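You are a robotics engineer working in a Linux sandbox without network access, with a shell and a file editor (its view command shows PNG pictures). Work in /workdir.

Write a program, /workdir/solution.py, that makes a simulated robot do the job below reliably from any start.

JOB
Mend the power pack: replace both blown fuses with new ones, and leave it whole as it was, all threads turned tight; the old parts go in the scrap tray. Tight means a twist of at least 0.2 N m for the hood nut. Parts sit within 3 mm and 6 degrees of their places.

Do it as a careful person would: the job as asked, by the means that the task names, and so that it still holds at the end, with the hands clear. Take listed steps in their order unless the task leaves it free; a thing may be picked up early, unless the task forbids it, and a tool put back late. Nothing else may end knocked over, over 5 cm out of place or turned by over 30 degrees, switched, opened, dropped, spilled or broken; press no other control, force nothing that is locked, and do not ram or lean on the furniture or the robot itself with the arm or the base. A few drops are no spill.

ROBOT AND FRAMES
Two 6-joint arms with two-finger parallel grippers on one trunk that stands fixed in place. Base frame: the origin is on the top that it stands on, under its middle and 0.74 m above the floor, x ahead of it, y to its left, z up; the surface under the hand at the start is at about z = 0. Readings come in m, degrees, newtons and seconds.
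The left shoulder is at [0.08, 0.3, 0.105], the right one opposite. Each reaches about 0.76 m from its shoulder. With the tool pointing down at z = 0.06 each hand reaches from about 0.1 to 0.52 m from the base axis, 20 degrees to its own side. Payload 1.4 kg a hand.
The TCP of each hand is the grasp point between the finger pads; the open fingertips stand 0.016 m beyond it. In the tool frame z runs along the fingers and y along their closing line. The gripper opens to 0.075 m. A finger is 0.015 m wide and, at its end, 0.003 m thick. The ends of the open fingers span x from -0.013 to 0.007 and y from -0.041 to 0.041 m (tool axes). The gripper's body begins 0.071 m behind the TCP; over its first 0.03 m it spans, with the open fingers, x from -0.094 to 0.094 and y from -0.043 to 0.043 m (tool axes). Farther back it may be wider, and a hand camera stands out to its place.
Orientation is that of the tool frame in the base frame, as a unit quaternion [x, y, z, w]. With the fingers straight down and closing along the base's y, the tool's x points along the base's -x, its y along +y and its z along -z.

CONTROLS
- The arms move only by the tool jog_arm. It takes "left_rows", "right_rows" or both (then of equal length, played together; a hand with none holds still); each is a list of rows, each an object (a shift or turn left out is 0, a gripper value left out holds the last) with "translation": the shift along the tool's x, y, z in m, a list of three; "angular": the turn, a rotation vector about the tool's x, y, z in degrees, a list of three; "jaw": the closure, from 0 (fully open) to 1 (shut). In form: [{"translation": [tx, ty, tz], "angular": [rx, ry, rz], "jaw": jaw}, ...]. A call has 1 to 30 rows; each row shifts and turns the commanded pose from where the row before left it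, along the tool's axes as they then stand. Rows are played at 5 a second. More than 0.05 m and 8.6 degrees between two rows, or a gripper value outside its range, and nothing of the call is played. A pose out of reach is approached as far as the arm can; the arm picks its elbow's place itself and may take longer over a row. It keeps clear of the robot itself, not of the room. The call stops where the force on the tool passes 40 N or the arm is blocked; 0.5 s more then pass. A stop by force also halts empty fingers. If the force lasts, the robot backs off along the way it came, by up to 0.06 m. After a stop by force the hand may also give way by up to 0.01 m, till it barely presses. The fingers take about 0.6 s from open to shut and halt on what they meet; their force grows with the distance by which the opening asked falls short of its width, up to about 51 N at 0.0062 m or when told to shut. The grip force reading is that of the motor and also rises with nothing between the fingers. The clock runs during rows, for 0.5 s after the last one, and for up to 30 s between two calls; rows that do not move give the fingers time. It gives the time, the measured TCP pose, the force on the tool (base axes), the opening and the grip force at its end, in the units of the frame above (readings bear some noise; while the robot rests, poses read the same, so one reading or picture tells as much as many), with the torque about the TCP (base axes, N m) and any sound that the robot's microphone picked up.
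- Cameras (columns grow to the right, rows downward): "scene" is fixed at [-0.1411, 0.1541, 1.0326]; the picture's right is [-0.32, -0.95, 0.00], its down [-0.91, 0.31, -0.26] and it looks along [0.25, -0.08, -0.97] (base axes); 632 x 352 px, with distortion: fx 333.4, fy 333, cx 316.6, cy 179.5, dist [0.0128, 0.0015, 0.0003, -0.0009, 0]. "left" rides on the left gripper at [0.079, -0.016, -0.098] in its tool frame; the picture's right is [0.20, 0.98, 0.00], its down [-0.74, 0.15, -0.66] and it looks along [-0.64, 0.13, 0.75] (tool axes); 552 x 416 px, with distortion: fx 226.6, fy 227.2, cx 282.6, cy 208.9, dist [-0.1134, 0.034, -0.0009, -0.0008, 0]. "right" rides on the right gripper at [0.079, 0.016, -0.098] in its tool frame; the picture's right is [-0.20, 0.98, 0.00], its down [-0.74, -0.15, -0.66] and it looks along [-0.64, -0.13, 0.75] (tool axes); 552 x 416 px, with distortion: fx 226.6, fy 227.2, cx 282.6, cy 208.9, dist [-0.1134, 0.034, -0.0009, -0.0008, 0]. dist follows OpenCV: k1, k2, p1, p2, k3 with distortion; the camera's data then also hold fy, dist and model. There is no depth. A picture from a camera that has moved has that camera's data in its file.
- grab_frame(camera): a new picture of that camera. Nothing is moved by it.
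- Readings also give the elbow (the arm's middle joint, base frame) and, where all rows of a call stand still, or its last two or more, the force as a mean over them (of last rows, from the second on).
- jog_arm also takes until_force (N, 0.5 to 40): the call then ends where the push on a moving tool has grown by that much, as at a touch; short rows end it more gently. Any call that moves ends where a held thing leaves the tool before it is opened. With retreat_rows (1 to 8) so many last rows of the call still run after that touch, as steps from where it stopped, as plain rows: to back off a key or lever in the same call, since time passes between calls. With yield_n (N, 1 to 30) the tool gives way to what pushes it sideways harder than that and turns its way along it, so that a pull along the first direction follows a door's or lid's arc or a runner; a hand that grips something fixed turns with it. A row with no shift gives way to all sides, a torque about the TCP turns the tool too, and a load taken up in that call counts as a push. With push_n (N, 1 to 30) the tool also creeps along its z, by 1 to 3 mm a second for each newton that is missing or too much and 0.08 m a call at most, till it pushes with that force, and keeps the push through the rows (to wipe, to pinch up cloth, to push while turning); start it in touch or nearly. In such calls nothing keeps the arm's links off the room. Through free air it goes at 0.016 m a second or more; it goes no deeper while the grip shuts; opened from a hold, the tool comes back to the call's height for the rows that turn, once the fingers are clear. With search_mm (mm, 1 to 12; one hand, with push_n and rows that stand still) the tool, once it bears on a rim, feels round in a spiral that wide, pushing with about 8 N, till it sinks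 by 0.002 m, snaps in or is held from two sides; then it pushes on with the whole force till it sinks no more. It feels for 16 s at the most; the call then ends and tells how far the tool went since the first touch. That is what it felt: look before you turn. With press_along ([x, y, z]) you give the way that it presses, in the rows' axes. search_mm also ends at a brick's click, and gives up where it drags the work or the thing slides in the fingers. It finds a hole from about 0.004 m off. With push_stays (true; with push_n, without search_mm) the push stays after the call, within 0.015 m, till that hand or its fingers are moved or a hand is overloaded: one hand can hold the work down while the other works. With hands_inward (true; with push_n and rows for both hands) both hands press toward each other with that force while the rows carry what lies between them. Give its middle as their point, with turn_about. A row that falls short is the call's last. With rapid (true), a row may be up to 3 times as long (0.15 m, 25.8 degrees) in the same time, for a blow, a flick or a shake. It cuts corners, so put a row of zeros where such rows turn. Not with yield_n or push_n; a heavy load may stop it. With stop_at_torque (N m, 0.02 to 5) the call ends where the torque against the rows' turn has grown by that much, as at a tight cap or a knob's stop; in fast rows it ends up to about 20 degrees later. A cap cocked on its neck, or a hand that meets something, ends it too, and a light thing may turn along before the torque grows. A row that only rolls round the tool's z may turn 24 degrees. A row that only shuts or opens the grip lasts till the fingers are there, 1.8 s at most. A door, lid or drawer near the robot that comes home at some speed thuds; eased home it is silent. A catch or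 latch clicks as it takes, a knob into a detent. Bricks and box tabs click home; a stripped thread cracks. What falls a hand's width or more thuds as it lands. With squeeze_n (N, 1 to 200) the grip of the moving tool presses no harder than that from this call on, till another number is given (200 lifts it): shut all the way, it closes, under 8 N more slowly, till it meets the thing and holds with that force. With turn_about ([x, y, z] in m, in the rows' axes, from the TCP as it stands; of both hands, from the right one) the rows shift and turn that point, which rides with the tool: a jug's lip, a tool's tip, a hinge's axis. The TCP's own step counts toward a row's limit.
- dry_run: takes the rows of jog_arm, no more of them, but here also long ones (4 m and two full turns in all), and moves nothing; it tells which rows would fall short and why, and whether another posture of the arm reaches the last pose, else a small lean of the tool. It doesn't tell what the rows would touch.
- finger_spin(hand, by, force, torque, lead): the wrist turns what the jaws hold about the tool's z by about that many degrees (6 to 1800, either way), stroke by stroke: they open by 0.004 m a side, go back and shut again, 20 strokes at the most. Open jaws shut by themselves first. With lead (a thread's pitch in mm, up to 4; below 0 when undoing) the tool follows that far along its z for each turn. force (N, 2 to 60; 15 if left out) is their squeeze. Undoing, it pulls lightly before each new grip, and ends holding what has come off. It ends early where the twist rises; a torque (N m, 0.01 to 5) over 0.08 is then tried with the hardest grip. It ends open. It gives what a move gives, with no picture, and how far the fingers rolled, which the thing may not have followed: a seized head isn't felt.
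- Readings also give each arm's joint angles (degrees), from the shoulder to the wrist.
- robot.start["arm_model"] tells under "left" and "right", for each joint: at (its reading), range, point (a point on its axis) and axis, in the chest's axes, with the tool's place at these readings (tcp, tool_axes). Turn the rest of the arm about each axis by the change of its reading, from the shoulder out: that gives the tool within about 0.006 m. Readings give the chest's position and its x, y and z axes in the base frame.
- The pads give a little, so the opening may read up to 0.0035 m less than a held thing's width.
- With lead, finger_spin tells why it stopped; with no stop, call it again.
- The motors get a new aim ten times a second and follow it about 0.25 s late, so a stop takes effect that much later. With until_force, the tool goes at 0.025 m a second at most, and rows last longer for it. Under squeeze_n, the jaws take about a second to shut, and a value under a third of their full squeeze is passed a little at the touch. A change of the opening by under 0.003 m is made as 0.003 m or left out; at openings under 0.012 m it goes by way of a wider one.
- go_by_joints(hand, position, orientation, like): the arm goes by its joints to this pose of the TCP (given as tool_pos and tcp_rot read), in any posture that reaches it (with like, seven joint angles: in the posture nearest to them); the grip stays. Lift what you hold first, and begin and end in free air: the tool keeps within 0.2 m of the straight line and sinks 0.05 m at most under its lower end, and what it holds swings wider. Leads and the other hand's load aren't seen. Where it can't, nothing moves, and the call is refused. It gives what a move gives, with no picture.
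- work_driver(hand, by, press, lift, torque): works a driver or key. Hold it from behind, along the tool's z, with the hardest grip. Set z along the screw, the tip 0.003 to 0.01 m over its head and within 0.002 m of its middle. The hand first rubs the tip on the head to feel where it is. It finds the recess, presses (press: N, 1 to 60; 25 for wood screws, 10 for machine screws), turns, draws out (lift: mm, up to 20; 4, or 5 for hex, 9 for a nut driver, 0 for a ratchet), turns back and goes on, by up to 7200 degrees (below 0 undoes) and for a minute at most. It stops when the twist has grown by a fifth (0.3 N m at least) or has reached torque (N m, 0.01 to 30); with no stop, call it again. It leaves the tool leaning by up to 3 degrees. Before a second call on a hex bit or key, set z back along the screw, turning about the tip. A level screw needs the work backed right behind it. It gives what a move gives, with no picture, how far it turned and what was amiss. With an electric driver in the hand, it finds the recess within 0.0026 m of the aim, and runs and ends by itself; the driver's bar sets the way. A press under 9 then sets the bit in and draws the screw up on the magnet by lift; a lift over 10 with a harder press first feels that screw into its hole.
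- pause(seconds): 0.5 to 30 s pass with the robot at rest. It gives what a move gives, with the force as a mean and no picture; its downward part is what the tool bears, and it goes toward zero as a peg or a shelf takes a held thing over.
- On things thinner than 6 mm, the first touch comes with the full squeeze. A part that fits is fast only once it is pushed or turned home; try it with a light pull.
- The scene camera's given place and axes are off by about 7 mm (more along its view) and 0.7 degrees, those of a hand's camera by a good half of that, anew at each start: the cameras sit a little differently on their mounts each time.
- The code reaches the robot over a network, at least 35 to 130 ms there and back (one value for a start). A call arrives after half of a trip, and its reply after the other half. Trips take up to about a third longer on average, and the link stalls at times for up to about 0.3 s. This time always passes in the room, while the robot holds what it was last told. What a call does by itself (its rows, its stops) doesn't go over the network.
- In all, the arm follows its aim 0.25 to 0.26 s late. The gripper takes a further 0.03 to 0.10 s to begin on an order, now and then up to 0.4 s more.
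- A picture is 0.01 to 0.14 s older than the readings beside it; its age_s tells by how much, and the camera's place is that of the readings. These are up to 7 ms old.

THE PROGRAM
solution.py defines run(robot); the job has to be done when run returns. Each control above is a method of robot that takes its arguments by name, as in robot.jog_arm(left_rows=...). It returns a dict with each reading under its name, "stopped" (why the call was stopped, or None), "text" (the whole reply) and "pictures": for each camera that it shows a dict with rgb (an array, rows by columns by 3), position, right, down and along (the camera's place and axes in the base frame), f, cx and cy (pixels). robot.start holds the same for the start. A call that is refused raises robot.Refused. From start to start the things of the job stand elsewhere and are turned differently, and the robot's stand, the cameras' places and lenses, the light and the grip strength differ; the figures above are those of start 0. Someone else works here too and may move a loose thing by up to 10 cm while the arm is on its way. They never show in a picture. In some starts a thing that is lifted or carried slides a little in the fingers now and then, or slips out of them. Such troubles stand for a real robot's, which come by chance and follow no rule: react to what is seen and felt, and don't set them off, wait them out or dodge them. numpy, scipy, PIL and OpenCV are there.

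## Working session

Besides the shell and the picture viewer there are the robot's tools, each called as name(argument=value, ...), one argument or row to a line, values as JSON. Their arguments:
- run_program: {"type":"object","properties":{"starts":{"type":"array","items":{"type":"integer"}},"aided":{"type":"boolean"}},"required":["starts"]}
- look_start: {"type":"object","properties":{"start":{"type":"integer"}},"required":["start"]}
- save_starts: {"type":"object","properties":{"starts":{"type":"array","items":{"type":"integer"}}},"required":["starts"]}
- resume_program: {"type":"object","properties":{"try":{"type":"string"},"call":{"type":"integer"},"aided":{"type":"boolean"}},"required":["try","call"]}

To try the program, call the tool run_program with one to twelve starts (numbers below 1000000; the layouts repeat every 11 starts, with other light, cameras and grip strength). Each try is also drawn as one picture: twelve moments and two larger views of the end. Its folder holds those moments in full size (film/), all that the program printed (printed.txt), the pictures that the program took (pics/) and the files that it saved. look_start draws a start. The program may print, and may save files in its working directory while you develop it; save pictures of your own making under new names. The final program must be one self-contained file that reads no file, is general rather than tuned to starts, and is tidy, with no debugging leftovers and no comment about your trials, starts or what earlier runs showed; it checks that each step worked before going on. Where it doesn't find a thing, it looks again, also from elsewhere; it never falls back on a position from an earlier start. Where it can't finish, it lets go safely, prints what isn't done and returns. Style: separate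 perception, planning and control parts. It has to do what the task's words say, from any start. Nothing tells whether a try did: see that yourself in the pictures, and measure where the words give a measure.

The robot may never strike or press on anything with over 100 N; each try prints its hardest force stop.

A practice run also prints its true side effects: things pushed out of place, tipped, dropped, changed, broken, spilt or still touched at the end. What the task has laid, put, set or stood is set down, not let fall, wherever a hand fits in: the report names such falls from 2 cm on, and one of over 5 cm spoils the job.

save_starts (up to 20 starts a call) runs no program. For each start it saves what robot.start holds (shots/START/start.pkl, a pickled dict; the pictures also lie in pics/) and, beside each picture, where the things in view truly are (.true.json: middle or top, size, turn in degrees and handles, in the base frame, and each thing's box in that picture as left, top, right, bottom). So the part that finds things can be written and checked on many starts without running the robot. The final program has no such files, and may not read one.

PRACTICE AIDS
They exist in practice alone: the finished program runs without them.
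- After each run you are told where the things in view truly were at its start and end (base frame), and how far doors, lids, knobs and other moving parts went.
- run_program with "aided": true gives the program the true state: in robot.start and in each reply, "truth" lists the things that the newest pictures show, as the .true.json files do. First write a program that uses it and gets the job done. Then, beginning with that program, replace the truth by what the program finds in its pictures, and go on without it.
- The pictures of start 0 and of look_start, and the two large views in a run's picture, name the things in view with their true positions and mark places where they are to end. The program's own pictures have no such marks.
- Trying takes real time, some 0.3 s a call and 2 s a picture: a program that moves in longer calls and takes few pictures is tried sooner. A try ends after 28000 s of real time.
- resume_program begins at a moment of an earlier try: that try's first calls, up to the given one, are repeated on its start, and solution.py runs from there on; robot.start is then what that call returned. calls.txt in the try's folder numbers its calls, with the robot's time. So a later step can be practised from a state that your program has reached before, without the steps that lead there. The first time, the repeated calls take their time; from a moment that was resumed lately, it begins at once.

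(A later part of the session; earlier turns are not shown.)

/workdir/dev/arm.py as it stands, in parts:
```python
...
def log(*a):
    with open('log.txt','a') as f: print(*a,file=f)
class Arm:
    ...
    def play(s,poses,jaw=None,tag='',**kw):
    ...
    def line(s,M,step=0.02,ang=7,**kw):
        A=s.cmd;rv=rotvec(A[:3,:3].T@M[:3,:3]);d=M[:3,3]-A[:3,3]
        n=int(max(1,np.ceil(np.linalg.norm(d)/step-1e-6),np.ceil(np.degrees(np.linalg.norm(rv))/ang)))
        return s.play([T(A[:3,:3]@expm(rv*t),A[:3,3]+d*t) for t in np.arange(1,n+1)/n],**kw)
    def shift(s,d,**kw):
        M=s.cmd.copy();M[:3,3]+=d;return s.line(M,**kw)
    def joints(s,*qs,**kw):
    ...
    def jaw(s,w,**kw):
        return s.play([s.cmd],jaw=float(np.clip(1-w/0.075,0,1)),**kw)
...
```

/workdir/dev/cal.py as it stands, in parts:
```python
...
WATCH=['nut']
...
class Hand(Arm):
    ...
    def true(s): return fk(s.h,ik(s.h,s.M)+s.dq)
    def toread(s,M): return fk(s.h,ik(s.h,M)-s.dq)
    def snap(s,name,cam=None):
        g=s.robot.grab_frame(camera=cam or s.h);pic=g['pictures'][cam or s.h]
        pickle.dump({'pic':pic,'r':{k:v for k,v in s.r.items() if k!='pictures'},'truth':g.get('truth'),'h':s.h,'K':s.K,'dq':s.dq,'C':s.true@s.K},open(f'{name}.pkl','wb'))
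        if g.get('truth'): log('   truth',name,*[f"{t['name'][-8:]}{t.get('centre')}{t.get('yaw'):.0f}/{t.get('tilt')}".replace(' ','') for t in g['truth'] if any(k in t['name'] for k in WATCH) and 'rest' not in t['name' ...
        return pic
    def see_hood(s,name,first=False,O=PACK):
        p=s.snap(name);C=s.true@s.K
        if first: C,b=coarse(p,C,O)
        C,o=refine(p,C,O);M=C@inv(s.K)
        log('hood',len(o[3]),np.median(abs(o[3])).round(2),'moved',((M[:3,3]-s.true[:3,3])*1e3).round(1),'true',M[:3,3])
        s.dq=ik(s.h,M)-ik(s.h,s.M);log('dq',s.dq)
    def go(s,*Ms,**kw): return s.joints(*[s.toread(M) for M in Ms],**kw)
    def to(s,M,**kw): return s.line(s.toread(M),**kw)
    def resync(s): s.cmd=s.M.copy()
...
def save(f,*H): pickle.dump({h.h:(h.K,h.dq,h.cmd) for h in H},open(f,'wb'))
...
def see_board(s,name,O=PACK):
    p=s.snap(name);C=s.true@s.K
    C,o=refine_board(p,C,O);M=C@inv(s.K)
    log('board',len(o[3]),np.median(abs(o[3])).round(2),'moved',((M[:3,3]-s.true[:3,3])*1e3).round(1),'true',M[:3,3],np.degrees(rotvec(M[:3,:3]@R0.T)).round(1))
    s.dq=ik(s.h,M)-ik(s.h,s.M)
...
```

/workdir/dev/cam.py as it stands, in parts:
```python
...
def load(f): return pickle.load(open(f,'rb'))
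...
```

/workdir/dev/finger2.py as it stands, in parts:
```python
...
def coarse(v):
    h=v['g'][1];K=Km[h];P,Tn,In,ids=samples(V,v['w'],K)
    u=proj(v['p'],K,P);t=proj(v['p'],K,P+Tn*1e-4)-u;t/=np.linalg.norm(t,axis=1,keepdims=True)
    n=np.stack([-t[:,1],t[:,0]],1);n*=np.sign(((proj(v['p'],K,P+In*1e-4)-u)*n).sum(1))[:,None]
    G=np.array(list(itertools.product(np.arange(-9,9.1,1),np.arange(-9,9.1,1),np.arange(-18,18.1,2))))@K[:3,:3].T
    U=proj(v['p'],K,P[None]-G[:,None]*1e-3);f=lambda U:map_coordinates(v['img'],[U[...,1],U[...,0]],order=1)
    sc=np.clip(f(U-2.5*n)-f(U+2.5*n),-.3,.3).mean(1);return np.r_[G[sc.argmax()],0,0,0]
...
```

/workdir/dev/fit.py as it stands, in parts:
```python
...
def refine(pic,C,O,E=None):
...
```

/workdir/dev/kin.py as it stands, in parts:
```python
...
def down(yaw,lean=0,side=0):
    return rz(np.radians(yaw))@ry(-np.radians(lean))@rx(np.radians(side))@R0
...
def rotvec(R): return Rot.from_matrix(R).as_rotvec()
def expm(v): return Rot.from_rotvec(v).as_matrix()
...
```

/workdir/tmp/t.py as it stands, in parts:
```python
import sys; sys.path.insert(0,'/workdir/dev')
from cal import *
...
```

```bash
cd /workdir; cat runs/016_start6/log.txt | sed 's/ownfuse\[0.107,-0.089,0.061\]-90\/0//' | cut -c1-420 | sed 's/ q \[[^]]*\]//; s/ T \[[^]]*\]//' | grep -v "^\['" 
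```

```text
----- 0 0 0
[392.9]  l p [ 0.1147 -0.0275  0.0818] cmd-p [ 0.1  0.5 -2.9] [ 0.   0.2 -0.2] F [0.2 0.  1.1] w 0.0198 0.1  
   truth a2 ownfuse[0.107,-0.031,0.062]-90/1 
board 75 0.07 moved [ 0.4 -0.2  0.5] true [ 0.1072 -0.0297  0.0759] [  0.   -0.1 -89.8]
[394.0]  l p [ 0.1146 -0.0279  0.0804] cmd-p [ 0.2  0.9 -1.5] [ 0.2  0.1 -0.2] F [-0.6 -0.9  0.2] w 0.0086 50.7  
   truth a3 ownfuse[0.107,-0.031,0.062]-90/1 
board 77 0.06 moved [-0.1  0.1  0.1] true [ 0.107  -0.03    0.0746] [ -0.1  -0.2 -89.8]
[395.8]  l p [ 0.1146 -0.0281  0.1045] cmd-p [0.2 1.1 2.4] [-0.2  0.  -0.2] F [-0.6  1.  -1.4] w 0.0086 51.0  ['heard: pop']
[397.0]  l p [ 0.1153 -0.0289  0.0958] cmd-p [-0.7  0.6 -2. ] [ 0.   0.1 -0.4] F [ 0.5 -4.1  1.2] w 0.0086 50.5  
   truth b0 ownfuse[0.107,-0.034,0.078]-90/9 
board 89 0.06 moved [-0.8  0.4  0.7] true [ 0.1069 -0.0307  0.0909] [ -6.9  -7.4 -89.5]
[398.5]  l p [ 0.1156 -0.0287  0.088 ] cmd-p [-0.2 -0.2 -3.9] [0.  0.3 0.1] F [-0.4  0.2  0.2] w 0.0086 51.8  
   truth c0 ownfuse[0.108,-0.033,0.071]-90/10 
[399.8]  l p [ 0.115  -0.025   0.0865] cmd-p [ 0.2  4.5 -3.4] [1.1 0.4 0. ] F [ 0.2 -2.9  2. ] w 0.0086 50.9  
   truth d0 ownfuse[0.107,-0.03,0.069]-90/11 
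[401.2]  l p [ 0.115  -0.0263  0.0851] cmd-p [ 0.3  3.  -4.5] [ 1.3 -0.2 -0. ] F [-0.4  4.  -1.5] w 0.0086 50.6  
   truth e0 ownfuse[0.107,-0.031,0.067]-89/2 
[403.1] push l p [ 0.1144 -0.0279  0.0789] cmd-p [  1.    1.2 -21.4] [ 1.8 -0.   0.2] F [-0.5 -1.1 10.8] w 0.0086 50.8  ['heard: snap']
   truth f0 ownfuse[0.107,-0.031,0.061]-90/2 
[404.1]  l p [ 0.1139 -0.0273  0.0802] cmd-p [ 1.5 -1.  -2.6] [ 0.7 -0.2  0.2] F [-0.1  3.6 -2.3] w 0.0086 51.1  
[404.9]  l p [ 0.1139 -0.0268  0.0804] cmd-p [ 1.5 -1.5 -2.8] [ 0.6 -0.3  0. ] F [-0.5  3.6 -0.8] w 0.0196 0.1  
[405.7]  l p [ 0.1146 -0.0286  0.0958] cmd-p [ 0.8  0.3 -3.2] [ 0.6 -0.3  0. ] F [-0.3  3.1 -1.2] w 0.0196 0.0  
   truth g0 ownfuse[0.107,-0.031,0.062]-90/1 
----- 0 1.5 0
[407.1]  l p [ 0.1153 -0.0276  0.0777] cmd-p [ 0.   0.3 -0.2] [-0.1  0.3  0. ] F [-0.8  4.4 -1.4] w 0.0196 0.1  
   truth a2 ownfuse[0.107,-0.031,0.062]-90/1 
board 72 0.08 moved [ 1.4 -0.5 -1.1] true [ 0.1083 -0.0297  0.0716] [  0.3  -0.5 -89.5]
[408.2]  l p [ 0.1145 -0.0273  0.0779] cmd-p [ 0.8 -0.  -0.4] [-0.1  0.1 -0.2] F [-0.1  1.   0.5] w 0.0088 50.9  
   truth a3 ownfuse[0.107,-0.031,0.062]-90/1 
board 75 0.06 moved [-0.7 -0.2 -0.3] true [ 0.1068 -0.0297  0.0715] [  0.1  -0.4 -89.5]
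[410.1]  l p [ 0.1139 -0.0263  0.103 ] cmd-p [ 1.4 -1.   2.5] [-0.8  0.1 -0. ] F [ 0.5  0.  -1.5] w 0.0088 50.7  ['heard: pop']
[411.3]  l p [ 0.116  -0.0283  0.093 ] cmd-p [-1.5  1.6 -1.7] [ 0.   0.3 -0.4] F [ 0.8 -3.4  1.9] w 0.0088 51.2  
   truth b1 ownfuse[0.108,-0.033,0.078]-90/10 
board 89 0.08 moved [-0.6  0.6  0.9] true [ 0.1077 -0.0302  0.0879] [ -6.5  -7.3 -89.3]
[412.8]  l p [ 0.1175 -0.0293  0.0855] cmd-p [-2.4  1.8 -4.2] [ 0.2  0.3 -0. ] F [-0.4  1.7 -0.5] w 0.0088 51.2  
   truth c1 ownfuse[0.109,-0.034,0.071]-90/11 
[414.1]  l p [ 0.1155 -0.0259  0.0837] cmd-p [-0.6  6.9 -3.4] [1.2 0.1 0.1] F [-0.1 -4.8  1.5] w 0.0088 51.1  
   truth d1 ownfuse[0.107,-0.031,0.069]-89/12 
[415.5]  l p [ 0.1151 -0.0262  0.0825] cmd-p [-0.1  4.8 -4.7] [ 1.6 -0.4 -0.1] F [0.  2.2 0.1] w 0.0088 50.4  
   truth e1 ownfuse[0.107,-0.031,0.067]-89/3 
[417.4] push l p [ 0.1152 -0.0273  0.0769] cmd-p [ -0.1   2.5 -22.2] [ 2.3 -0.2  0.2] F [-1.  -0.8 10.9] w 0.0088 50.7  
   truth f1 ownfuse[0.107,-0.031,0.062]-89/3 
[418.4]  l p [ 0.1149 -0.0273  0.0782] cmd-p [ 0.2  0.9 -3.4] [ 0.7 -0.4  0.4] F [-0.6  1.7 -1.9] w 0.0088 51.2  ['heard: snap']
[419.2]  l p [ 0.1164 -0.0278  0.0774] cmd-p [-1.3  1.4 -2.6] [ 0.5 -0.   0. ] F [-0.4 -1.1  0.2] w 0.0198 0.1  
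[420.0]  l p [ 0.1166 -0.0265  0.09  ] cmd-p [-1.5  0.1 -0.2] [ 0.1 -0.1  0. ] F [ 0.1  0.8 -0.7] w 0.0198 0.0  
   truth g1 ownfuse[0.107,-0.031,0.062]-90/2 
----- 0 -2 0
[421.2]  l p [ 0.1161 -0.0286  0.083 ] cmd-p [-0.8  1.4 -5.2] [ 0.5  0.6 -0.3] F [0.2 0.  1.6] w 0.0198 0.0  
   truth a2 ownfuse[0.107,-0.031,0.062]-90/2 
board 75 0.08 moved [ 0.9 -0.1 -0.9] true [ 0.1087 -0.0307  0.0768] [ -0.1  -1.2 -89.1]
[422.3]  l p [ 0.1149 -0.0288  0.0826] cmd-p [ 0.4  1.6 -4.8] [ 0.6 -0.2  0. ] F [0.8 0.7 1.2] w 0.0086 50.8  
   truth a3 ownfuse[0.107,-0.031,0.062]-90/2 
board 78 0.06 moved [-0.5 -0.1  0.3] true [ 0.107  -0.0309  0.0766] [ -0.9  -0.5 -89.6]
[424.2]  l p [ 0.1136 -0.0276  0.1054] cmd-p [1.7 0.4 0.4] [-0.  0.  0.] F [ 0.3 -0.1 -0.5] w 0.0086 50.7  ['heard: pop']
[425.2]  l p [ 0.1161 -0.0314  0.0984] cmd-p [-1.2  0.5 -2.3] [ 0.   0.5 -0.2] F [ 0.4 -3.3  1.4] w 0.0086 51.1  
   truth b2 ownfuse[0.108,-0.036,0.079]-90/11 
board 92 0.08 moved [-0.9  0.4  0.4] true [ 0.1072 -0.0333  0.0931] [ -7.3  -7.9 -89.5]
[426.7]  l p [ 0.1172 -0.0321  0.0895] cmd-p [-1.3  0.7 -2.8] [ 0.3  0.4 -0.1] F [ 0.  -1.2  0.4] w 0.0086 50.8  
   truth c2 ownfuse[0.109,-0.037,0.07]-90/11 
[427.9]  l p [ 0.1158 -0.0287  0.0886] cmd-p [-0.1  5.7 -2.9] [ 1.   0.2 -0. ] F [-0.4 -2.5  0.5] w 0.0086 51.5  
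   truth d2 ownfuse[0.107,-0.034,0.069]-90/12 
[429.4]  l p [ 0.115  -0.0281  0.0872] cmd-p [ 0.7  1.9 -4.1] [ 0.8 -0.2  0.1] F [-1.2  4.3 -1.5] w 0.0086 50.5  
   truth e2 ownfuse[0.107,-0.031,0.067]-89/3 
[431.3] push l p [ 0.115  -0.0287  0.0808] cmd-p [  0.9  -0.9 -20.8] [ 1.  -0.   0.1] F [-0.8 -3.  11.8] w 0.0086 51.0  ['heard: snap']
   truth f2 ownfuse[0.107,-0.031,0.061]-90/3 
[432.3]  l p [ 0.1156 -0.0288  0.0824] cmd-p [ 0.3 -2.4 -2.3] [-0.  -0.2  0.2] F [-1.5  2.4 -0.8] w 0.0086 51.1  
[433.1]  l p [ 0.1164 -0.0291  0.082 ] cmd-p [-0.5 -2.1 -1.9] [ 0.2 -0.1  0.1] F [-1.8  2.4 -0.6] w 0.0196 0.1  
[433.9]  l p [ 0.1169 -0.0313  0.0974] cmd-p [-1.   0.1 -2.3] [ 0.5 -0.1  0.1] F [-0.7  0.8 -0.1] w 0.0196 0.0  
   truth g2 ownfuse[0.107,-0.031,0.062]-90/2 
----- 1.5 -1.5 1
[435.3]  l p [ 0.1172 -0.0268  0.0789] cmd-p [-1.4 -0.5 -1. ] [-0.   0.4 -0.3] F [ 1.  -1.8  0.7] w 0.0196 0.0  
   truth a2 ownfuse[0.107,-0.031,0.062]-90/2 
board 73 0.08 moved [ 1.4 -0.4 -0.8] true [ 0.1098 -0.0289  0.0726] [  0.2  -0.4 -89.4]
[436.4]  l p [ 0.1151 -0.0267  0.0787] cmd-p [ 0.7 -0.6 -0.8] [-0.2  0.1 -0.3] F [-0.7  0.7 -0.8] w 0.0088 50.8  
   truth a3 ownfuse[0.107,-0.031,0.062]-90/2 
board 75 0.07 moved [-0.8 -0.1  0.1] true [ 0.1069 -0.0289  0.0725] [  0.    0.  -89.5]
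[438.3]  l p [ 0.1149 -0.0274  0.1037] cmd-p [0.9 0.1 2.2] [-0.5  0.1 -0.1] F [ 0.8 -2.3 -0.8] w 0.0086 50.8  ['heard: pop']
[439.5]  l p [ 0.1178 -0.0297  0.0946] cmd-p [-1.2  0.8 -1.6] [ 0.1  0.4 -0.1] F [-0.3 -4.3  1.9] w 0.0086 51.2  
   truth b3 ownfuse[0.11,-0.036,0.079]-90/11 
board 93 0.07 moved [-0.5  0.1  1. ] true [ 0.1091 -0.032   0.0897] [ -6.7  -7.4 -89.4]
[441.0]  l p [ 0.1183 -0.0301  0.0867] cmd-p [-1.1  1.  -3.7] [0.2 0.6 0. ] F [ 0.6 -3.   1.9] w 0.0086 50.8  
   truth c3 ownfuse[0.111,-0.036,0.071]-90/11 
[442.2]  l p [ 0.1185 -0.026   0.0864] cmd-p [-1.6  5.3 -4.4] [ 1.3  0.5 -0. ] F [-0.8 -0.8  1.9] w 0.0086 50.9  
   truth d3 ownfuse[0.11,-0.032,0.071]-90/12 
[443.7]  l p [ 0.1182 -0.0254  0.0849] cmd-p [-1.2  2.2 -5.2] [ 1.5  0.1 -0.1] F [-1.1  1.6  0.2] w 0.0086 50.9  
   truth e3 ownfuse[0.11,-0.03,0.068]-89/4 
[445.5] push l p [ 0.1177 -0.0266  0.0833] cmd-p [ -0.6  -0.  -26.7] [ 1.7  0.3 -0.2] F [-0.7 -3.2 12.7] w 0.0086 50.9  
   truth f3 ownfuse[0.11,-0.031,0.068]-89/2 
[446.6]  l p [ 0.1175 -0.0279  0.0847] cmd-p [-0.4 -0.3 -8. ] [ 1.2  0.1 -0.2] F [-0.4  3.9  0.1] w 0.0086 51.1  
[447.6]  l p [ 0.1183 -0.0288  0.0806] cmd-p [-1.2  0.6 -3.9] [ 0.6  0.3 -0.1] F [-0.8  3.   0.1] w 0.0196 0.0  
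[448.3]  l p [ 0.1185 -0.028   0.0927] cmd-p [-1.4 -0.2 -1. ] [ 0.1  0.2 -0.2] F [-0.2  1.9 -2. ] w 0.0196 0.1  
   truth g3 ownfuse[0.109,-0.032,0.067]-84/12 
----- -1.5 1.5 -1
[449.8]  l p [ 0.1165 -0.0277  0.0799] cmd-p [-0.8  0.9 -2.3] [0.3 0.  0.2] F [ 0.2 -0.6  0.3] w 0.0196 0.1  
   truth a2 ownfuse[0.109,-0.032,0.067]-84/12 
board 73 0.07 moved [ 1.9  0.2 -0.8] true [ 0.1097 -0.0297  0.074 ] [ -0.3  -0.2 -89.8]
[450.9]  l p [ 0.1145 -0.027   0.0782] cmd-p [ 1.2  0.2 -0.6] [ 0.  -0.2 -0.1] F [ 0.1  1.2 -0.9] w 0.0088 51.3  
   truth a3 ownfuse[0.107,-0.031,0.067]-90/18 
board 75 0.08 moved [-0.8 -0.1 -0.3] true [ 0.1069 -0.029   0.072 ] [ -0.4   0.1 -89.7]
[452.8]  l p [ 0.1153 -0.028   0.1046] cmd-p [0.4 1.2 1. ] [ 0.  -0.2  0.1] F [-0.4  0.7 -0.4] w 0.0088 51.0  
[454.1]  l p [ 0.114  -0.0264  0.0911] cmd-p [-1.   0.  -0.6] [-0.3  0.5 -0.1] F [ 0.8 -3.7  1.5] w 0.0088 51.7  
   truth b4 ownfuse[0.106,-0.031,0.081]-90/22 
board 84 0.08 moved [-0.6  0.4  0.9] true [ 0.1058 -0.0281  0.086 ] [ -6.7  -6.8 -89.8]
[455.6]  l p [ 0.1141 -0.027   0.0847] cmd-p [-0.5  0.1 -4.1] [-0.   0.5  0.2] F [ 0.1 -1.9  0.3] w 0.0088 50.8  
   truth c4 ownfuse[0.106,-0.032,0.074]-90/22 
[456.8]  l p [ 0.1142 -0.0228  0.0818] cmd-p [-0.8  4.3 -2.2] [0.6 0.5 0.3] F [ 0.1 -1.4  0.3] w 0.0088 51.0  
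   truth d4 ownfuse[0.106,-0.028,0.072]-90/22 
[458.3]  l p [ 0.1147 -0.0243  0.0804] cmd-p [-1.2  3.3 -3.1] [1.1 0.1 0.2] F [-0.8  3.5 -1. ] w 0.0088 50.9  
   truth e4 ownfuse[0.107,-0.029,0.069]-89/19 
[460.1] push l p [ 0.114  -0.0252  0.0797] cmd-p [ -0.4   0.8 -25.6] [1.2 0.1 0.2] F [ 0.1 -3.8 13.6] w 0.0088 51.1  
   truth f4 ownfuse[0.107,-0.029,0.069]-89/19 
[461.2]  l p [ 0.1141 -0.0248  0.0804] cmd-p [-0.5 -1.2 -6.2] [0.7 0.1 0.2] F [ 0.   3.9 -0.4] w 0.0088 51.3  
[462.1]  l p [ 0.1144 -0.0258  0.0803] cmd-p [-0.8 -0.2 -6.1] [0.9 0.1 0.2] F [-0.7  1.6  0.4] w 0.0198 0.1  
[462.9]  l p [ 0.1147 -0.0255  0.0927] cmd-p [-1.1 -0.5 -3.5] [0.5 0.1 0.2] F [-0.3  2.9 -0.8] w 0.0198 0.1  
   truth g4 ownfuse[0.107,-0.03,0.067]-89/20 
```

```bash
cd /workdir; cat > solution.py <<'EOF'
import sys; sys.path.insert(0,'/workdir/dev')
from cal import *
def run(robot):
    L=Arm(robot,'left');rec=[]
    L.line(T(down(0),[0.24,0.3,0.15]))
    L.joints(T(down(-90),[0.11,0.02,0.14]))
    q0=ik('left',L.cmd)
    def rc(tag): rec.append((tag,L.r['t'],ik('left',L.cmd),ik('left',L.M),L.cmd.copy(),L.M.copy()))
    rc('s')
    for k in range(2):
        L.play([L.cmd]*10);rc('wait')
    sg=np.array([1,1,-1,1,1,1])
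    for a in list(np.arange(.15,1.21,.15))+list(np.arange(1.05,-1.21,-.15))+list(np.arange(-1.05,.01,.15)):
        L.play([fk('left',q0+a*sg)]);rc('step')
    for rep in range(4):
        s=1 if rep%2 else -1
        L.play([fk('left',q0+s*3*sg),fk('left',q0+s*1.5*sg),fk('left',q0)]);rc('direct')
        L.play([fk('left',q0+a*sg*s) for a in (-.8,.7,-.6,.5,-.4,.3,-.2,.1,0)]);rc('dither1')
        L.play([fk('left',q0+s*3*sg),fk('left',q0+s*1.5*sg),fk('left',q0)]);rc('direct')
        L.play([fk('left',q0+a*sg*s) for a in np.repeat((-.6,.45,-.3,.15,0),2)]);rc('dither2')
    pickle.dump(rec,open('rec.p','wb'))
EOF
```

```text
(no output)
```

run_program(
  starts=[6,0,5],
  aided=true,
)

```text
start 6: the program ran to its end; ended at 64 s after 52 calls; force stops 0; side effects: none; picture: runs/017_start6/film.png
truly, at the start (base frame, m): power pack hood middle [0.135, -0.06, 0.082], turned -90.0 degrees; new fuse middle [0.0, 0.2, 0.005], turned 114.0 degrees; new fuse middle [0.1, 0.066, 0.005], turned 141.0 degrees; hood nut middle [0.135, 0.012, 0.097], turned -90.0 degrees; scrap tray top [0.19, 0.155, 0.004], turned -90.0 degrees; scrap tray middle [0.19, 0.155, 0.011], turned -90.0 degrees; power pack leaflet middle [0.454, -0.019, 0.133], turned -76.0 degrees; nail brush middle [0.46, 0.62, 0.137], turned -10.0 degrees; power pack chassis middle [0.135, -0.06, 0.051], turned -90.0 degrees; fuse rest middle [0.065, 0.145, 0.011], turned -90.0 degrees; cross screwdriver middle [0.62, 0.64, 0.135], turned -70.0 degrees
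truly, at the end (base frame, m): power pack hood middle [0.135, -0.06, 0.082], turned -90.0 degrees; new fuse middle [0.0, 0.2, 0.005], turned 114.0 degrees; new fuse middle [0.1, 0.066, 0.005], turned 141.0 degrees; hood nut middle [0.135, 0.012, 0.097], turned -90.0 degrees; scrap tray top [0.19, 0.155, 0.004], turned -90.0 degrees; power pack chassis middle [0.135, -0.06, 0.051], turned -90.0 degrees; fuse rest middle [0.065, 0.145, 0.011], turned -90.0 degrees; scrap tray middle [0.19, 0.155, 0.011], turned -90.0 degrees; power pack leaflet middle [0.454, -0.019, 0.133], turned -76.0 degrees

start 0: the program ran to its end; ended at 68 s after 52 calls; force stops 0; side effects: none; picture: runs/017_start0/film.png
truly, at the start (base frame, m): power pack hood middle [0.135, -0.06, 0.082], turned -90.0 degrees; new fuse middle [0.0, 0.119, 0.005], turned -70.0 degrees; new fuse middle [0.125, -0.19, 0.005], turned 124.0 degrees; hood nut middle [0.135, 0.012, 0.097], turned -90.0 degrees; hood nut middle [0.135, -0.132, 0.097], turned -90.0 degrees; scrap tray top [0.19, 0.155, 0.004], turned -90.0 degrees; scrap tray middle [0.19, 0.155, 0.011], turned -90.0 degrees; power pack leaflet middle [0.43, -0.016, 0.133], turned -107.0 degrees; nail brush middle [0.46, 0.62, 0.137], turned -10.0 degrees; power pack chassis middle [0.135, -0.06, 0.051], turned -90.0 degrees; safety goggles middle [0.3, 0.66, 0.157], turned -75.0 degrees; fuse rest middle [0.065, 0.145, 0.011], turned -90.0 degrees; cross screwdriver middle [0.62, 0.64, 0.135], turned -70.0 degrees
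truly, at the end (base frame, m): power pack hood middle [0.135, -0.06, 0.082], turned -90.0 degrees; new fuse middle [0.0, 0.119, 0.005], turned -70.0 degrees; new fuse middle [0.125, -0.19, 0.005], turned 124.0 degrees; hood nut middle [0.135, 0.012, 0.097], turned -90.0 degrees; hood nut middle [0.135, -0.132, 0.097], turned -90.0 degrees; power pack chassis middle [0.135, -0.06, 0.051], turned -90.0 degrees; fuse rest middle [0.065, 0.145, 0.011], turned -90.0 degrees; scrap tray middle [0.19, 0.155, 0.011], turned -90.0 degrees; power pack leaflet middle [0.43, -0.016, 0.133], turned -107.0 degrees

start 5: the program ran to its end; ended at 65 s after 52 calls; force stops 0; side effects: none; picture: runs/017_start5/film.png
truly, at the start (base frame, m): power pack hood middle [0.135, -0.06, 0.082], turned -90.0 degrees; new fuse middle [0.105, 0.092, 0.005], turned 162.0 degrees; new fuse middle [-0.012, 0.201, 0.005], turned 103.0 degrees; hood nut middle [0.135, 0.012, 0.097], turned -90.0 degrees; hood nut middle [0.135, -0.132, 0.097], turned -90.0 degrees; scrap tray top [0.19, 0.155, 0.004], turned -90.0 degrees; power pack leaflet middle [0.433, -0.06, 0.133], turned -75.0 degrees; scrap tray middle [0.19, 0.155, 0.011], turned -90.0 degrees; power pack chassis middle [0.135, -0.06, 0.051], turned -90.0 degrees; nail brush middle [0.46, 0.62, 0.137], turned -10.0 degrees; safety goggles middle [0.3, 0.66, 0.157], turned -75.0 degrees; fuse rest middle [0.065, 0.145, 0.011], turned -90.0 degrees; cross screwdriver middle [0.62, 0.64, 0.135], turned -70.0 degrees
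truly, at the end (base frame, m): power pack hood middle [0.135, -0.06, 0.082], turned -90.0 degrees; new fuse middle [0.105, 0.092, 0.005], turned 162.0 degrees; new fuse middle [-0.012, 0.201, 0.005], turned 103.0 degrees; hood nut middle [0.135, -0.132, 0.097], turned -90.0 degrees; scrap tray top [0.19, 0.155, 0.004], turned -90.0 degrees; power pack chassis middle [0.135, -0.06, 0.051], turned -90.0 degrees; fuse rest middle [0.065, 0.145, 0.011], turned -90.0 degrees; scrap tray middle [0.19, 0.155, 0.011], turned -90.0 degrees; power pack leaflet middle [0.433, -0.06, 0.133], turned -75.0 degrees
```

```bash
cd /workdir; cat > tmp/t.py <<'EOF'
import sys; sys.path.insert(0,'/workdir/dev')
from cal import *
np.set_printoptions(precision=2)
for s in (6,0,5):
    rec=load(f'runs/017_start{s}/rec.p');q0=rec[0][2]
    print('start',s)
    for k,(tag,t,qc,q,Mc,M) in enumerate(rec):
        if s==6 or tag!='step' or k%3==0: print(tag,t,'%.2f'%(qc-q0)[0],q-q0,'err',qc-q,(Mc-M)[:3,3]*1e3)
EOF
python3 tmp/t.py
```

```text
start 6
s 5.4 0.00 [-0.08 -0.3   0.48 -0.16 -0.16 -0.08] err [ 0.08  0.3  -0.48  0.16  0.16  0.08] [ 0.2 -1.4  0.5]
wait 7.9 0.00 [-0.08 -0.38  0.57 -0.25 -0.09 -0.08] err [ 0.08  0.38 -0.57  0.25  0.09  0.08] [-0.  -1.4  0.5]
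wait 10.5 0.00 [-0.08 -0.38  0.57 -0.25 -0.09 -0.08] err [ 0.08  0.38 -0.57  0.25  0.09  0.08] [-0.  -1.4  0.5]
step 11.3 0.15 [-0.01  0.19 -0.13  0.26  0.05 -0.01] err [ 0.16 -0.04 -0.02 -0.11  0.1   0.16] [-0.51 -0.61  0.18]
step 12.1 0.30 [ 0.03  0.12 -0.12  0.16  0.02  0.03] err [ 0.27  0.18 -0.18  0.14  0.28  0.27] [-0.72 -0.32 -0.03]
step 12.8 0.45 [ 0.18  0.51 -0.63  0.58  0.23  0.02] err [ 0.27 -0.06  0.18 -0.13  0.22  0.43] [-1.03  0.07 -0.44]
step 13.6 0.60 [ 0.39  0.49 -0.58  0.55  0.23  0.23] err [ 0.21  0.11 -0.02  0.05  0.37  0.37] [-0.25  0.06 -0.36]
step 14.4 0.75 [ 0.54  0.78 -0.79  0.76  0.44  0.38] err [ 0.21 -0.03  0.04 -0.01  0.31  0.37] [-0.46  0.05  0.03]
step 15.1 0.90 [ 0.93  0.68 -0.79  0.71  0.98  0.61] err [-0.03  0.22 -0.11  0.19 -0.08  0.29] [-0.37  0.24 -0.49]
step 15.9 1.05 [ 1.06  0.67 -0.69  0.72  0.91  0.74] err [-0.01  0.38 -0.36  0.33  0.14  0.31] [ 0.22 -0.17 -0.2 ]
step 16.7 1.20 [ 1.28  1.07 -1.06  1.06  1.2   1.12] err [-0.08  0.13 -0.14  0.14 -0.    0.08] [ 0.3   0.02 -0.01]
step 17.5 1.05 [ 1.23  1.05 -1.04  1.06  1.2   1.24] err [-0.18 -0.   -0.01 -0.01 -0.15 -0.19] [0.62 0.03 0.  ]
step 18.2 0.90 [ 1.11  1.05 -1.02  1.03  1.2   1.28] err [-0.21 -0.15  0.12 -0.13 -0.3  -0.38] [0.43 0.04 0.11]
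step 19.0 0.75 [ 0.86  1.05 -0.95  0.76  0.94  0.95] err [-0.11 -0.3   0.2  -0.01 -0.19 -0.2 ] [0.04 0.95 0.63]
step 19.8 0.60 [ 0.9   1.1  -0.89  0.81  0.96  0.99] err [-0.3  -0.5   0.29 -0.21 -0.36 -0.39] [0.65 0.66 1.04]
step 20.5 0.45 [ 0.54  0.97 -0.54  0.54  0.71  0.71] err [-0.09 -0.52  0.09 -0.09 -0.26 -0.26] [-0.13  0.27  1.96]
step 21.3 0.30 [ 0.36  0.81 -0.43  0.44  0.53  0.53] err [-0.06 -0.51  0.13 -0.14 -0.23 -0.23] [-0.22  0.18  1.77]
step 22.1 0.15 [ 0.36  0.79 -0.4   0.43  0.53  0.52] err [-0.21 -0.64  0.25 -0.28 -0.38 -0.37] [0.19 0.19 1.78]
step 22.9 0.00 [ 0.26  0.39 -0.11  0.09  0.3   0.42] err [-0.26 -0.39  0.11 -0.09 -0.3  -0.42] [0.7 0.4 1.3]
step 23.6 -0.15 [-0.05  0.37 -0.06  0.08  0.14  0.11] err [-0.1  -0.52  0.21 -0.23 -0.29 -0.26] [-0.19  0.11  1.42]
step 24.4 -0.30 [-0.05  0.37 -0.06  0.08  0.14  0.11] err [-0.25 -0.67  0.36 -0.38 -0.44 -0.41] [0.22 0.22 1.43]
step 25.2 -0.45 [-0.55 -0.16  0.34 -0.38 -0.28 -0.23] err [ 0.1  -0.29  0.11 -0.07 -0.17 -0.22] [-0.87  0.13  0.85]
step 25.9 -0.60 [-0.55 -0.16  0.34 -0.38 -0.28 -0.23] err [-0.05 -0.44  0.26 -0.22 -0.32 -0.37] [-0.46  0.24  0.87]
step 26.7 -0.75 [-0.68 -0.43  0.83 -0.8  -0.56 -0.68] err [-0.07 -0.32 -0.08  0.05 -0.19 -0.07] [-0.15  0.05  1.78]
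step 27.5 -0.90 [-0.76 -0.66  1.08 -0.98 -0.59 -0.59] err [-0.14 -0.24 -0.18  0.08 -0.31 -0.31] [ 0.06 -0.24  1.8 ]
step 28.3 -1.05 [-0.8  -0.62  1.03 -0.95 -0.75 -0.64] err [-0.25 -0.43  0.02 -0.1  -0.3  -0.41] [ 0.67 -0.03  1.82]
step 29.0 -1.20 [-0.8  -0.62  1.03 -0.95 -0.75 -0.64] err [-0.4  -0.58  0.17 -0.25 -0.45 -0.56] [1.08 0.08 1.84]
step 29.8 -1.05 [-0.8  -0.62  1.03 -0.95 -0.75 -0.64] err [-0.25 -0.43  0.02 -0.1  -0.3  -0.41] [ 0.67 -0.03  1.82]
step 30.6 -0.90 [-0.8  -0.62  1.03 -0.95 -0.75 -0.64] err [-0.1  -0.28 -0.13  0.05 -0.15 -0.26] [ 0.26 -0.14  1.8 ]
step 31.4 -0.75 [-0.79 -0.62  1.04 -0.95 -0.75 -0.62] err [ 0.04 -0.13 -0.29  0.2  -0.   -0.13] [-0.05 -0.25  1.78]
step 32.1 -0.60 [-0.73 -0.57  0.96 -0.76 -0.72 -0.73] err [ 0.13 -0.03 -0.36  0.16  0.12  0.13] [-0.26 -0.76  1.57]
step 32.9 -0.45 [-0.64 -0.65  0.95 -0.84 -0.75 -0.64] err [ 0.19  0.2  -0.5   0.39  0.3   0.19] [-0.17 -0.47  1.25]
step 33.7 -0.30 [-0.35 -0.35  0.59 -0.52 -0.37 -0.51] err [ 0.05  0.05 -0.29  0.22  0.07  0.21] [-0.18 -0.28  1.03]
step 34.4 -0.15 [-0.33 -0.35  0.52 -0.5  -0.46 -0.33] err [ 0.18  0.2  -0.37  0.35  0.31  0.18] [-0.09 -0.09  0.72]
step 35.2 0.00 [-0.27 -0.24  0.41 -0.37 -0.28 -0.43] err [ 0.27  0.24 -0.41  0.37  0.28  0.43] [-0.8 -0.3  0.7]
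direct 36.4 0.00 [-0.11 -0.61  0.74 -0.52 -0.14 -0.44] err [ 0.11  0.61 -0.74  0.52  0.14  0.44] [-0.3 -1.1  0.3]
dither1 38.8 0.00 [ 0.12  0.04  0.27 -0.16  0.02  0.04] err [-0.12 -0.04 -0.27  0.16 -0.02 -0.04] [ 0.6 -0.3  1.3]
direct 40.0 0.00 [ 0.2  -0.57  0.59 -0.52  0.09  0.03] err [-0.2   0.57 -0.59  0.52 -0.09 -0.03] [ 0.8 -0.3 -0.1]
dither2 42.6 0.00 [ 0.11  0.02  0.13 -0.08  0.09  0.03] err [-0.11 -0.02 -0.13  0.08 -0.09 -0.03] [ 0.3 -0.1  0.6]
direct 43.8 0.00 [ 0.23  0.3  -0.09 -0.1   0.34  0.15] err [-0.23 -0.3   0.09  0.1  -0.34 -0.15] [0.1 1.  1.1]
dither1 46.2 0.00 [-0.03 -0.03  0.25 -0.39 -0.03 -0.19] err [ 0.03  0.03 -0.25  0.39  0.03  0.19] [-0.3  0.6  1.1]
direct 47.3 0.00 [ 0.2   0.48 -0.11  0.09  0.23  0.04] err [-0.2  -0.48  0.11 -0.09 -0.23 -0.04] [0.3 0.4 1.7]
dither2 49.9 0.00 [ 0.05  0.11  0.04 -0.16  0.    0.05] err [-0.05 -0.11 -0.04  0.16  0.   -0.05] [0.2 0.6 0.8]
direct 51.1 0.00 [-0.19 -0.19  0.36 -0.21 -0.25 -0.36] err [ 0.19  0.19 -0.36  0.21  0.25  0.36] [-0.4 -0.7  0.6]
dither1 53.4 0.00 [ 0.12 -0.    0.17 -0.26  0.07 -0.04] err [-0.12  0.   -0.17  0.26 -0.07  0.04] [0.3 0.5 0.8]
direct 54.6 0.00 [-0.03 -0.22  0.42 -0.34 -0.18 -0.03] err [ 0.03  0.22 -0.42  0.34  0.18  0.03] [ 0.4 -0.3  0.8]
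dither2 57.2 0.00 [ 0.16 -0.16  0.67 -0.54  0.16 -0.  ] err [-0.16  0.16 -0.67  0.54 -0.16  0.  ] [ 0.4 -0.4  2.1]
direct 58.4 0.00 [ 0.21  0.66 -0.23 -0.11  0.05  0.12] err [-0.21 -0.66  0.23  0.11 -0.05 -0.12] [0.7 1.9 2.3]
dither1 60.7 0.00 [ 0.12  0.12  0.13 -0.02  0.12 -0.04] err [-0.12 -0.12 -0.13  0.02 -0.12  0.04] [ 0.3 -0.3  1. ]
direct 61.9 0.00 [ 0.29  0.67 -0.16  0.11  0.26  0.29] err [-0.29 -0.67  0.16 -0.11 -0.26 -0.29] [0.8 0.7 2.4]
dither2 64.5 0.00 [-0.04 -0.08  0.19 -0.08 -0.16 -0.04] err [ 0.04  0.08 -0.19  0.08  0.16  0.04] [ 0.3 -0.4  0.4]
start 0
s 5.7 0.00 [ 0.06 -0.05  0.31 -0.14 -0.23  0.06] err [-0.06  0.05 -0.31  0.14  0.23 -0.06] [ 1.1 -0.5  1. ]
wait 8.3 0.00 [-0.07  0.08  0.15 -0.18 -0.32  0.09] err [ 0.07 -0.08 -0.15  0.18  0.32 -0.09] [0.6 0.3 1.1]
wait 10.9 0.00 [-0.07  0.08  0.15 -0.18 -0.32  0.09] err [ 0.07 -0.08 -0.15  0.18  0.32 -0.09] [0.6 0.3 1.1]
step 11.7 0.15 [-0.07  0.1   0.13 -0.18 -0.32  0.09] err [ 0.22  0.05 -0.28  0.33  0.47  0.06] [0.19 0.29 1.08]
step 14.2 0.60 [ 0.26  0.48 -0.37  0.34  0.23  0.42] err [ 0.34  0.12 -0.23  0.26  0.37  0.18] [-0.75 -0.04  0.54]
step 16.6 1.05 [ 0.64  0.97 -0.97  0.9   0.62  0.81] err [ 0.41  0.08 -0.08  0.15  0.43  0.24] [-0.98  0.13  0.1 ]
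step 19.1 0.90 [ 0.68  1.23 -1.26  1.09  0.64  0.76] err [ 0.22 -0.33  0.36 -0.19  0.26  0.14] [-0.57  0.74  0.11]
step 21.7 0.45 [ 0.4   1.05 -0.95  0.72  0.53  0.57] err [ 0.05 -0.6   0.5  -0.27 -0.08 -0.12] [-0.53  1.07  0.76]
step 24.2 0.00 [ 0.06  0.26 -0.19  0.23  0.21  0.23] err [-0.06 -0.26  0.19 -0.23 -0.21 -0.23] [-0.1 -0.1  0.3]
step 26.6 -0.45 [-0.34  0.22 -0.2   0.03 -0.32 -0.18] err [-0.11 -0.67  0.65 -0.48 -0.13 -0.27] [0.23 0.93 0.35]
step 29.2 -0.90 [-0.59 -0.37  0.25 -0.44 -0.58 -0.51] err [-0.31 -0.53  0.65 -0.46 -0.32 -0.39] [ 0.76  1.06 -0.3 ]
step 31.7 -1.05 [-1.2  -0.85  0.87 -1.13 -1.18 -1.11] err [ 0.15 -0.2   0.18  0.08  0.13  0.06] [-0.63  1.07  0.32]
step 34.2 -0.60 [-0.63 -0.53  0.3  -0.49 -0.61 -0.78] err [ 0.03 -0.07  0.3  -0.11  0.01  0.18] [-0.36  0.74 -0.83]
step 36.6 -0.15 [-0.45 -0.48  0.39 -0.57 -0.52 -0.61] err [ 0.3   0.33 -0.24  0.42  0.37  0.46] [-0.89  0.51 -0.28]
direct 38.7 0.00 [-0.1   0.09 -0.05 -0.08 -0.25 -0.18] err [ 0.1  -0.09  0.05  0.08  0.25  0.18] [-0.   0.6  0.3]
dither1 41.1 0.00 [-0.07  0.38 -0.4   0.04 -0.16 -0.07] err [ 0.07 -0.38  0.4  -0.04  0.16  0.07] [-0.2  1.6  0.3]
direct 42.3 0.00 [ 0.04 -0.19  0.15 -0.21  0.04  0.04] err [-0.04  0.19 -0.15  0.21 -0.04 -0.04] [ 0.1  0.2 -0.2]
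dither2 44.9 0.00 [ 0.01  0.22 -0.21  0.11 -0.23 -0.15] err [-0.01 -0.22  0.21 -0.11  0.23  0.15] [0.5 0.6 0.2]
direct 46.3 0.00 [ 0.08  0.48 -0.4   0.24  0.05  0.24] err [-0.08 -0.48  0.4  -0.24 -0.05 -0.24] [0.3 0.9 0.6]
dither1 48.7 0.00 [-0.06  0.17 -0.31  0.23 -0.07 -0.06] err [ 0.06 -0.17  0.31 -0.23  0.07  0.06] [-0.2  0.3 -0.5]
direct 50.0 0.00 [ 0.16  0.48 -0.38  0.19  0.21  0.48] err [-0.16 -0.48  0.38 -0.19 -0.21 -0.48] [0.4 1.  0.7]
dither2 52.6 0.00 [ 0.04  0.21 -0.26  0.2   0.02  0.13] err [-0.04 -0.21  0.26 -0.2  -0.02 -0.13] [ 0.2  0.3 -0.1]
direct 53.9 0.00 [-0.09 -0.1  -0.03 -0.07 -0.28 -0.25] err [0.09 0.1  0.03 0.07 0.28 0.25] [ 0.1  0.4 -0.5]
dither1 56.3 0.00 [ 0.01  0.32 -0.33  0.26 -0.04  0.01] err [-0.01 -0.32  0.33 -0.26  0.04 -0.01] [0.1 0.4 0.1]
direct 57.5 0.00 [-0.   -0.02  0.03 -0.06 -0.25 -0.  ] err [ 0.    0.02 -0.03  0.06  0.25  0.  ] [0.7 0.2 0.1]
dither2 60.1 0.00 [ 0.17  0.27 -0.27 -0.03  0.16  0.17] err [-0.17 -0.27  0.27  0.03 -0.16 -0.17] [0.3 1.4 0.3]
direct 61.3 0.00 [ 0.35  0.62 -0.57  0.22  0.37  0.51] err [-0.35 -0.62  0.57 -0.22 -0.37 -0.51] [0.8 1.8 0.6]
dither1 63.8 0.00 [ 0.09  0.37 -0.27  0.16 -0.04 -0.07] err [-0.09 -0.37  0.27 -0.16  0.04  0.07] [0.4 0.7 0.6]
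direct 65.0 0.00 [ 0.04  0.25 -0.11  0.03  0.02  0.04] err [-0.04 -0.25  0.11 -0.03 -0.02 -0.04] [0.1 0.5 0.7]
dither2 67.8 0.00 [ 0.02  0.16 -0.13  0.22 -0.04  0.18] err [-0.02 -0.16  0.13 -0.22  0.04 -0.18] [ 0.4 -0.3  0.1]
start 5
s 5.4 0.00 [-0.06  0.07 -0.12  0.14 -0.07  0.1 ] err [ 0.06 -0.07  0.12 -0.14  0.07 -0.1 ] [-0.  -0.1 -0.2]
wait 7.9 0.00 [-0.08  0.08 -0.15  0.16 -0.07  0.09] err [ 0.08 -0.08  0.15 -0.16  0.07 -0.09] [-0.1 -0.1 -0.3]
wait 10.5 0.00 [-0.08  0.08 -0.15  0.16 -0.07  0.09] err [ 0.08 -0.08  0.15 -0.16  0.07 -0.09] [-0.1 -0.1 -0.3]
step 11.3 0.15 [ 0.01  0.09 -0.23  0.23 -0.07  0.18] err [ 0.14  0.06  0.08 -0.08  0.22 -0.03] [-0.01 -0.11 -0.62]
step 13.6 0.60 [ 0.36  0.61 -0.75  0.58  0.39  0.52] err [ 0.24 -0.01  0.15  0.02  0.21  0.08] [-0.75  0.56 -0.46]
step 15.9 1.05 [ 0.68  0.73 -0.67  0.59  0.66  0.85] err [ 0.37  0.32 -0.38  0.46  0.39  0.2 ] [-0.88  0.13  0.3 ]
step 18.2 0.90 [ 0.9   1.03 -1.1   0.91  1.1   1.07] err [ 0.   -0.13  0.2  -0.01 -0.2  -0.17] [-0.57  0.74 -0.19]
step 20.5 0.45 [ 0.57  0.84 -0.74  0.54  0.66  0.74] err [-0.12 -0.39  0.29 -0.09 -0.21 -0.29] [0.07 0.97 0.66]
step 22.8 0.00 [ 0.22  0.58 -0.43  0.37  0.32  0.55] err [-0.22 -0.58  0.43 -0.37 -0.32 -0.55] [0.5 0.5 0.8]
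step 25.3 -0.45 [-0.11 -0.12  0.19 -0.3  -0.12 -0.19] err [-0.34 -0.33  0.26 -0.15 -0.33 -0.26] [0.83 0.73 0.45]
step 27.6 -0.90 [-0.72 -0.59  0.76 -0.82 -0.52 -0.56] err [-0.18 -0.31  0.14 -0.08 -0.38 -0.34] [-0.04  0.36  0.8 ]
step 30.1 -1.05 [-1.09 -0.74  0.89 -0.91 -0.87 -0.92] err [ 0.04 -0.31  0.16 -0.14 -0.18 -0.13] [-0.63  0.07  0.72]
step 32.4 -0.60 [-0.73 -0.38  0.25 -0.37 -0.49 -0.65] err [ 0.13 -0.22  0.35 -0.23 -0.11  0.05] [-1.06  0.34 -0.43]
step 34.6 -0.15 [-0.55 -0.09 -0.05 -0.04 -0.44 -0.55] err [ 0.4  -0.06  0.2  -0.11  0.29  0.4 ] [-1.49  0.11 -0.48]
direct 36.6 0.00 [-0.19 -0.2   0.05 -0.15 -0.21 -0.27] err [ 0.19  0.2  -0.05  0.15  0.21  0.27] [-0.6  0.2 -0.6]
dither1 38.9 0.00 [-0.12  0.24 -0.13  0.07 -0.14  0.05] err [ 0.12 -0.24  0.13 -0.07  0.14 -0.05] [-0.2  0.3  0.6]
direct 40.1 0.00 [-0.13 -0.37  0.45 -0.44 -0.3  -0.21] err [ 0.13  0.37 -0.45  0.44  0.3   0.21] [ 0.1 -0.1  0.3]
dither2 42.7 0.00 [-0.03  0.08 -0.13  0.12  0.09  0.14] err [ 0.03 -0.08  0.13 -0.12 -0.09 -0.14] [-0.3 -0.  -0.2]
direct 43.9 0.00 [ 0.12  0.55 -0.29  0.1   0.3   0.29] err [-0.12 -0.55  0.29 -0.1  -0.3  -0.29] [-0.2  1.   1.4]
dither1 46.2 0.00 [ 0.1   0.23 -0.18  0.01  0.09  0.02] err [-0.1  -0.23  0.18 -0.01 -0.09 -0.02] [0.1 0.8 0.4]
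direct 47.4 0.00 [ 0.27  0.49 -0.13 -0.    0.3   0.44] err [-0.27 -0.49  0.13  0.   -0.3  -0.44] [0.7 0.9 1.8]
dither2 50.0 0.00 [-0.01  0.21 -0.11 -0.01 -0.07  0.07] err [ 0.01 -0.21  0.11  0.01  0.07 -0.07] [0.1 0.6 0.6]
direct 51.2 0.00 [-0.48 -0.11  0.1  -0.1  -0.35 -0.32] err [ 0.48  0.11 -0.1   0.1   0.35  0.32] [-1.6 -0.3  0. ]
dither1 53.6 0.00 [-0.05  0.28 -0.21 -0.05 -0.16  0.11] err [ 0.05 -0.28  0.21  0.05  0.16 -0.11] [0.1 1.2 0.6]
direct 54.8 0.00 [ 0.05 -0.09 -0.04 -0.04 -0.02  0.05] err [-0.05  0.09  0.04  0.04  0.02 -0.05] [ 0.3  0.3 -0.5]
dither2 57.3 0.00 [ 0.   -0.    0.08 -0.3  -0.12  0.  ] err [-0.    0.   -0.08  0.3   0.12 -0.  ] [0.2 1.  0.5]
direct 58.5 0.00 [ 0.03  0.45 -0.28  0.16  0.05  0.03] err [-0.03 -0.45  0.28 -0.16 -0.05 -0.03] [-0.1  0.7  0.9]
dither1 60.8 0.00 [ 0.08  0.13 -0.04 -0.11  0.16  0.08] err [-0.08 -0.13  0.04  0.11 -0.16 -0.08] [-0.1  0.7  0.5]
direct 62.0 0.00 [ 0.3   0.31 -0.16 -0.1   0.25  0.3 ] err [-0.3  -0.31  0.16  0.1  -0.25 -0.3 ] [0.8 1.4 0.9]
dither2 64.5 0.00 [-0.05  0.15 -0.05 -0.13  0.16  0.03] err [ 0.05 -0.15  0.05  0.13 -0.16 -0.03] [-0.8  0.7  0.6]
```

```bash
cd /workdir; cat >> dev/cal.py <<'EOF'
def clamp(s,p=0.0015,a=0.3):
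    d=np.clip(s.cmd[:3,3]-s.M[:3,3],-p,p);w=np.clip(rotvec(s.cmd[:3,:3]@s.M[:3,:3].T),-np.radians(a),np.radians(a))
    s.cmd=T(expm(w)@s.M[:3,:3],s.M[:3,3]+d)
def settle(s,M,tol=0.0007,n=5):
    for k in range(n):
        s.clamp();G=s.toread(M);d=G[:3,3]-s.M[:3,3];w=rotvec(G[:3,:3]@s.M[:3,:3].T)
        if np.abs(d*[1,1,.6]).max()<tol and np.abs(w).max()<np.radians(0.5): break
        s.play([T(expm(.7*w)@s.cmd[:3,:3],s.cmd[:3,3]+.8*d)],tag='settle %s'%(d*1e3).round(1))
    s.clamp()
def hood_pose(s,name,O):
    p=s.snap(name);C0=s.true@s.K
    C,b=coarse(p,C0,O);C,o=refine(p,C,O)
    H=C0@inv(C)@O;log('hoodpose',H[:3,3],np.degrees(rotvec(H[:3,:3])).round(2),len(o[3]));return H
Hand.clamp=clamp;Hand.settle=settle;Hand.hood_pose=hood_pose
EOF
cat > solution.py <<'EOF'
import sys; sys.path.insert(0,'/workdir/dev')
from cal import *
import cal
cal.WATCH[:]=['hood','chassis']
def run(robot):
    L=Hand(robot,'left','/workdir/runs/014_start6/s6.p');L.resync()
    R=Hand(robot,'right','/workdir/runs/013_start6/s5.p');R.resync()
    L.to(T(down(-90),[0.107,-0.029,0.135]));L.go(T(down(-30),[0.22,0.27,0.15]),jaw=0.4)
    g=T(R0,[0,0,0.113]);g=inv(PACK)@T(down(90),[0.135,-0.06,0.113])
    R.go(T(down(90),[0.135,-0.06,0.17]));R.see_board('b0');R.see_board('b1');dq=R.dq.copy()
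    R.go(T(down(90),[0.2,-0.33,0.13]))
    H=R.hood_pose('h0',T(PACK[:3,:3],[0.2,-0.33,-0.046]))
    R.to(T(np.eye(3),[0,0,0.015])@H@g);R.clamp()
    H=R.hood_pose('h1',H);R.to(H@g);R.settle(H@g);R.jaw(0,squeeze_n=200)
    R.shift([0,0,0.05]);R.clamp()
    R.to(T(down(90),[0.22,-0.26,0.15]));R.to(T(down(90),[0.21,-0.2,0.172]));R.clamp();R.dq=dq
    R.to(T(down(90),[0.135,-0.06,0.176]));R.clamp()
    H=R.hood_pose('h2',R.true@inv(g));g=inv(H)@R.true
    U=lambda z:T(np.eye(3),[0,0,z])@PACK@g
    R.settle(U(0.062));R.snap('h3')
    R.to(U(0.016),step=0.008);R.settle(U(0.016));R.snap('h4')
    R.to(U(-0.004),step=0.003);R.snap('h5');log(R.true[:3,3]-U(0)[:3,3])
    R.jaw(0.04);R.clamp();R.shift([0,0,0.04]);R.clamp();R.see_hood('h6',True)
    R.go(T(down(60),[0.255,-0.169,0.13]));R.clamp();R.snap('n0')
    R.to(T(down(60),[0.255,-0.169,0.05]));R.clamp();R.snap('n1')
    save('s7.p',L,R)
EOF
```

```text
(no output)
```

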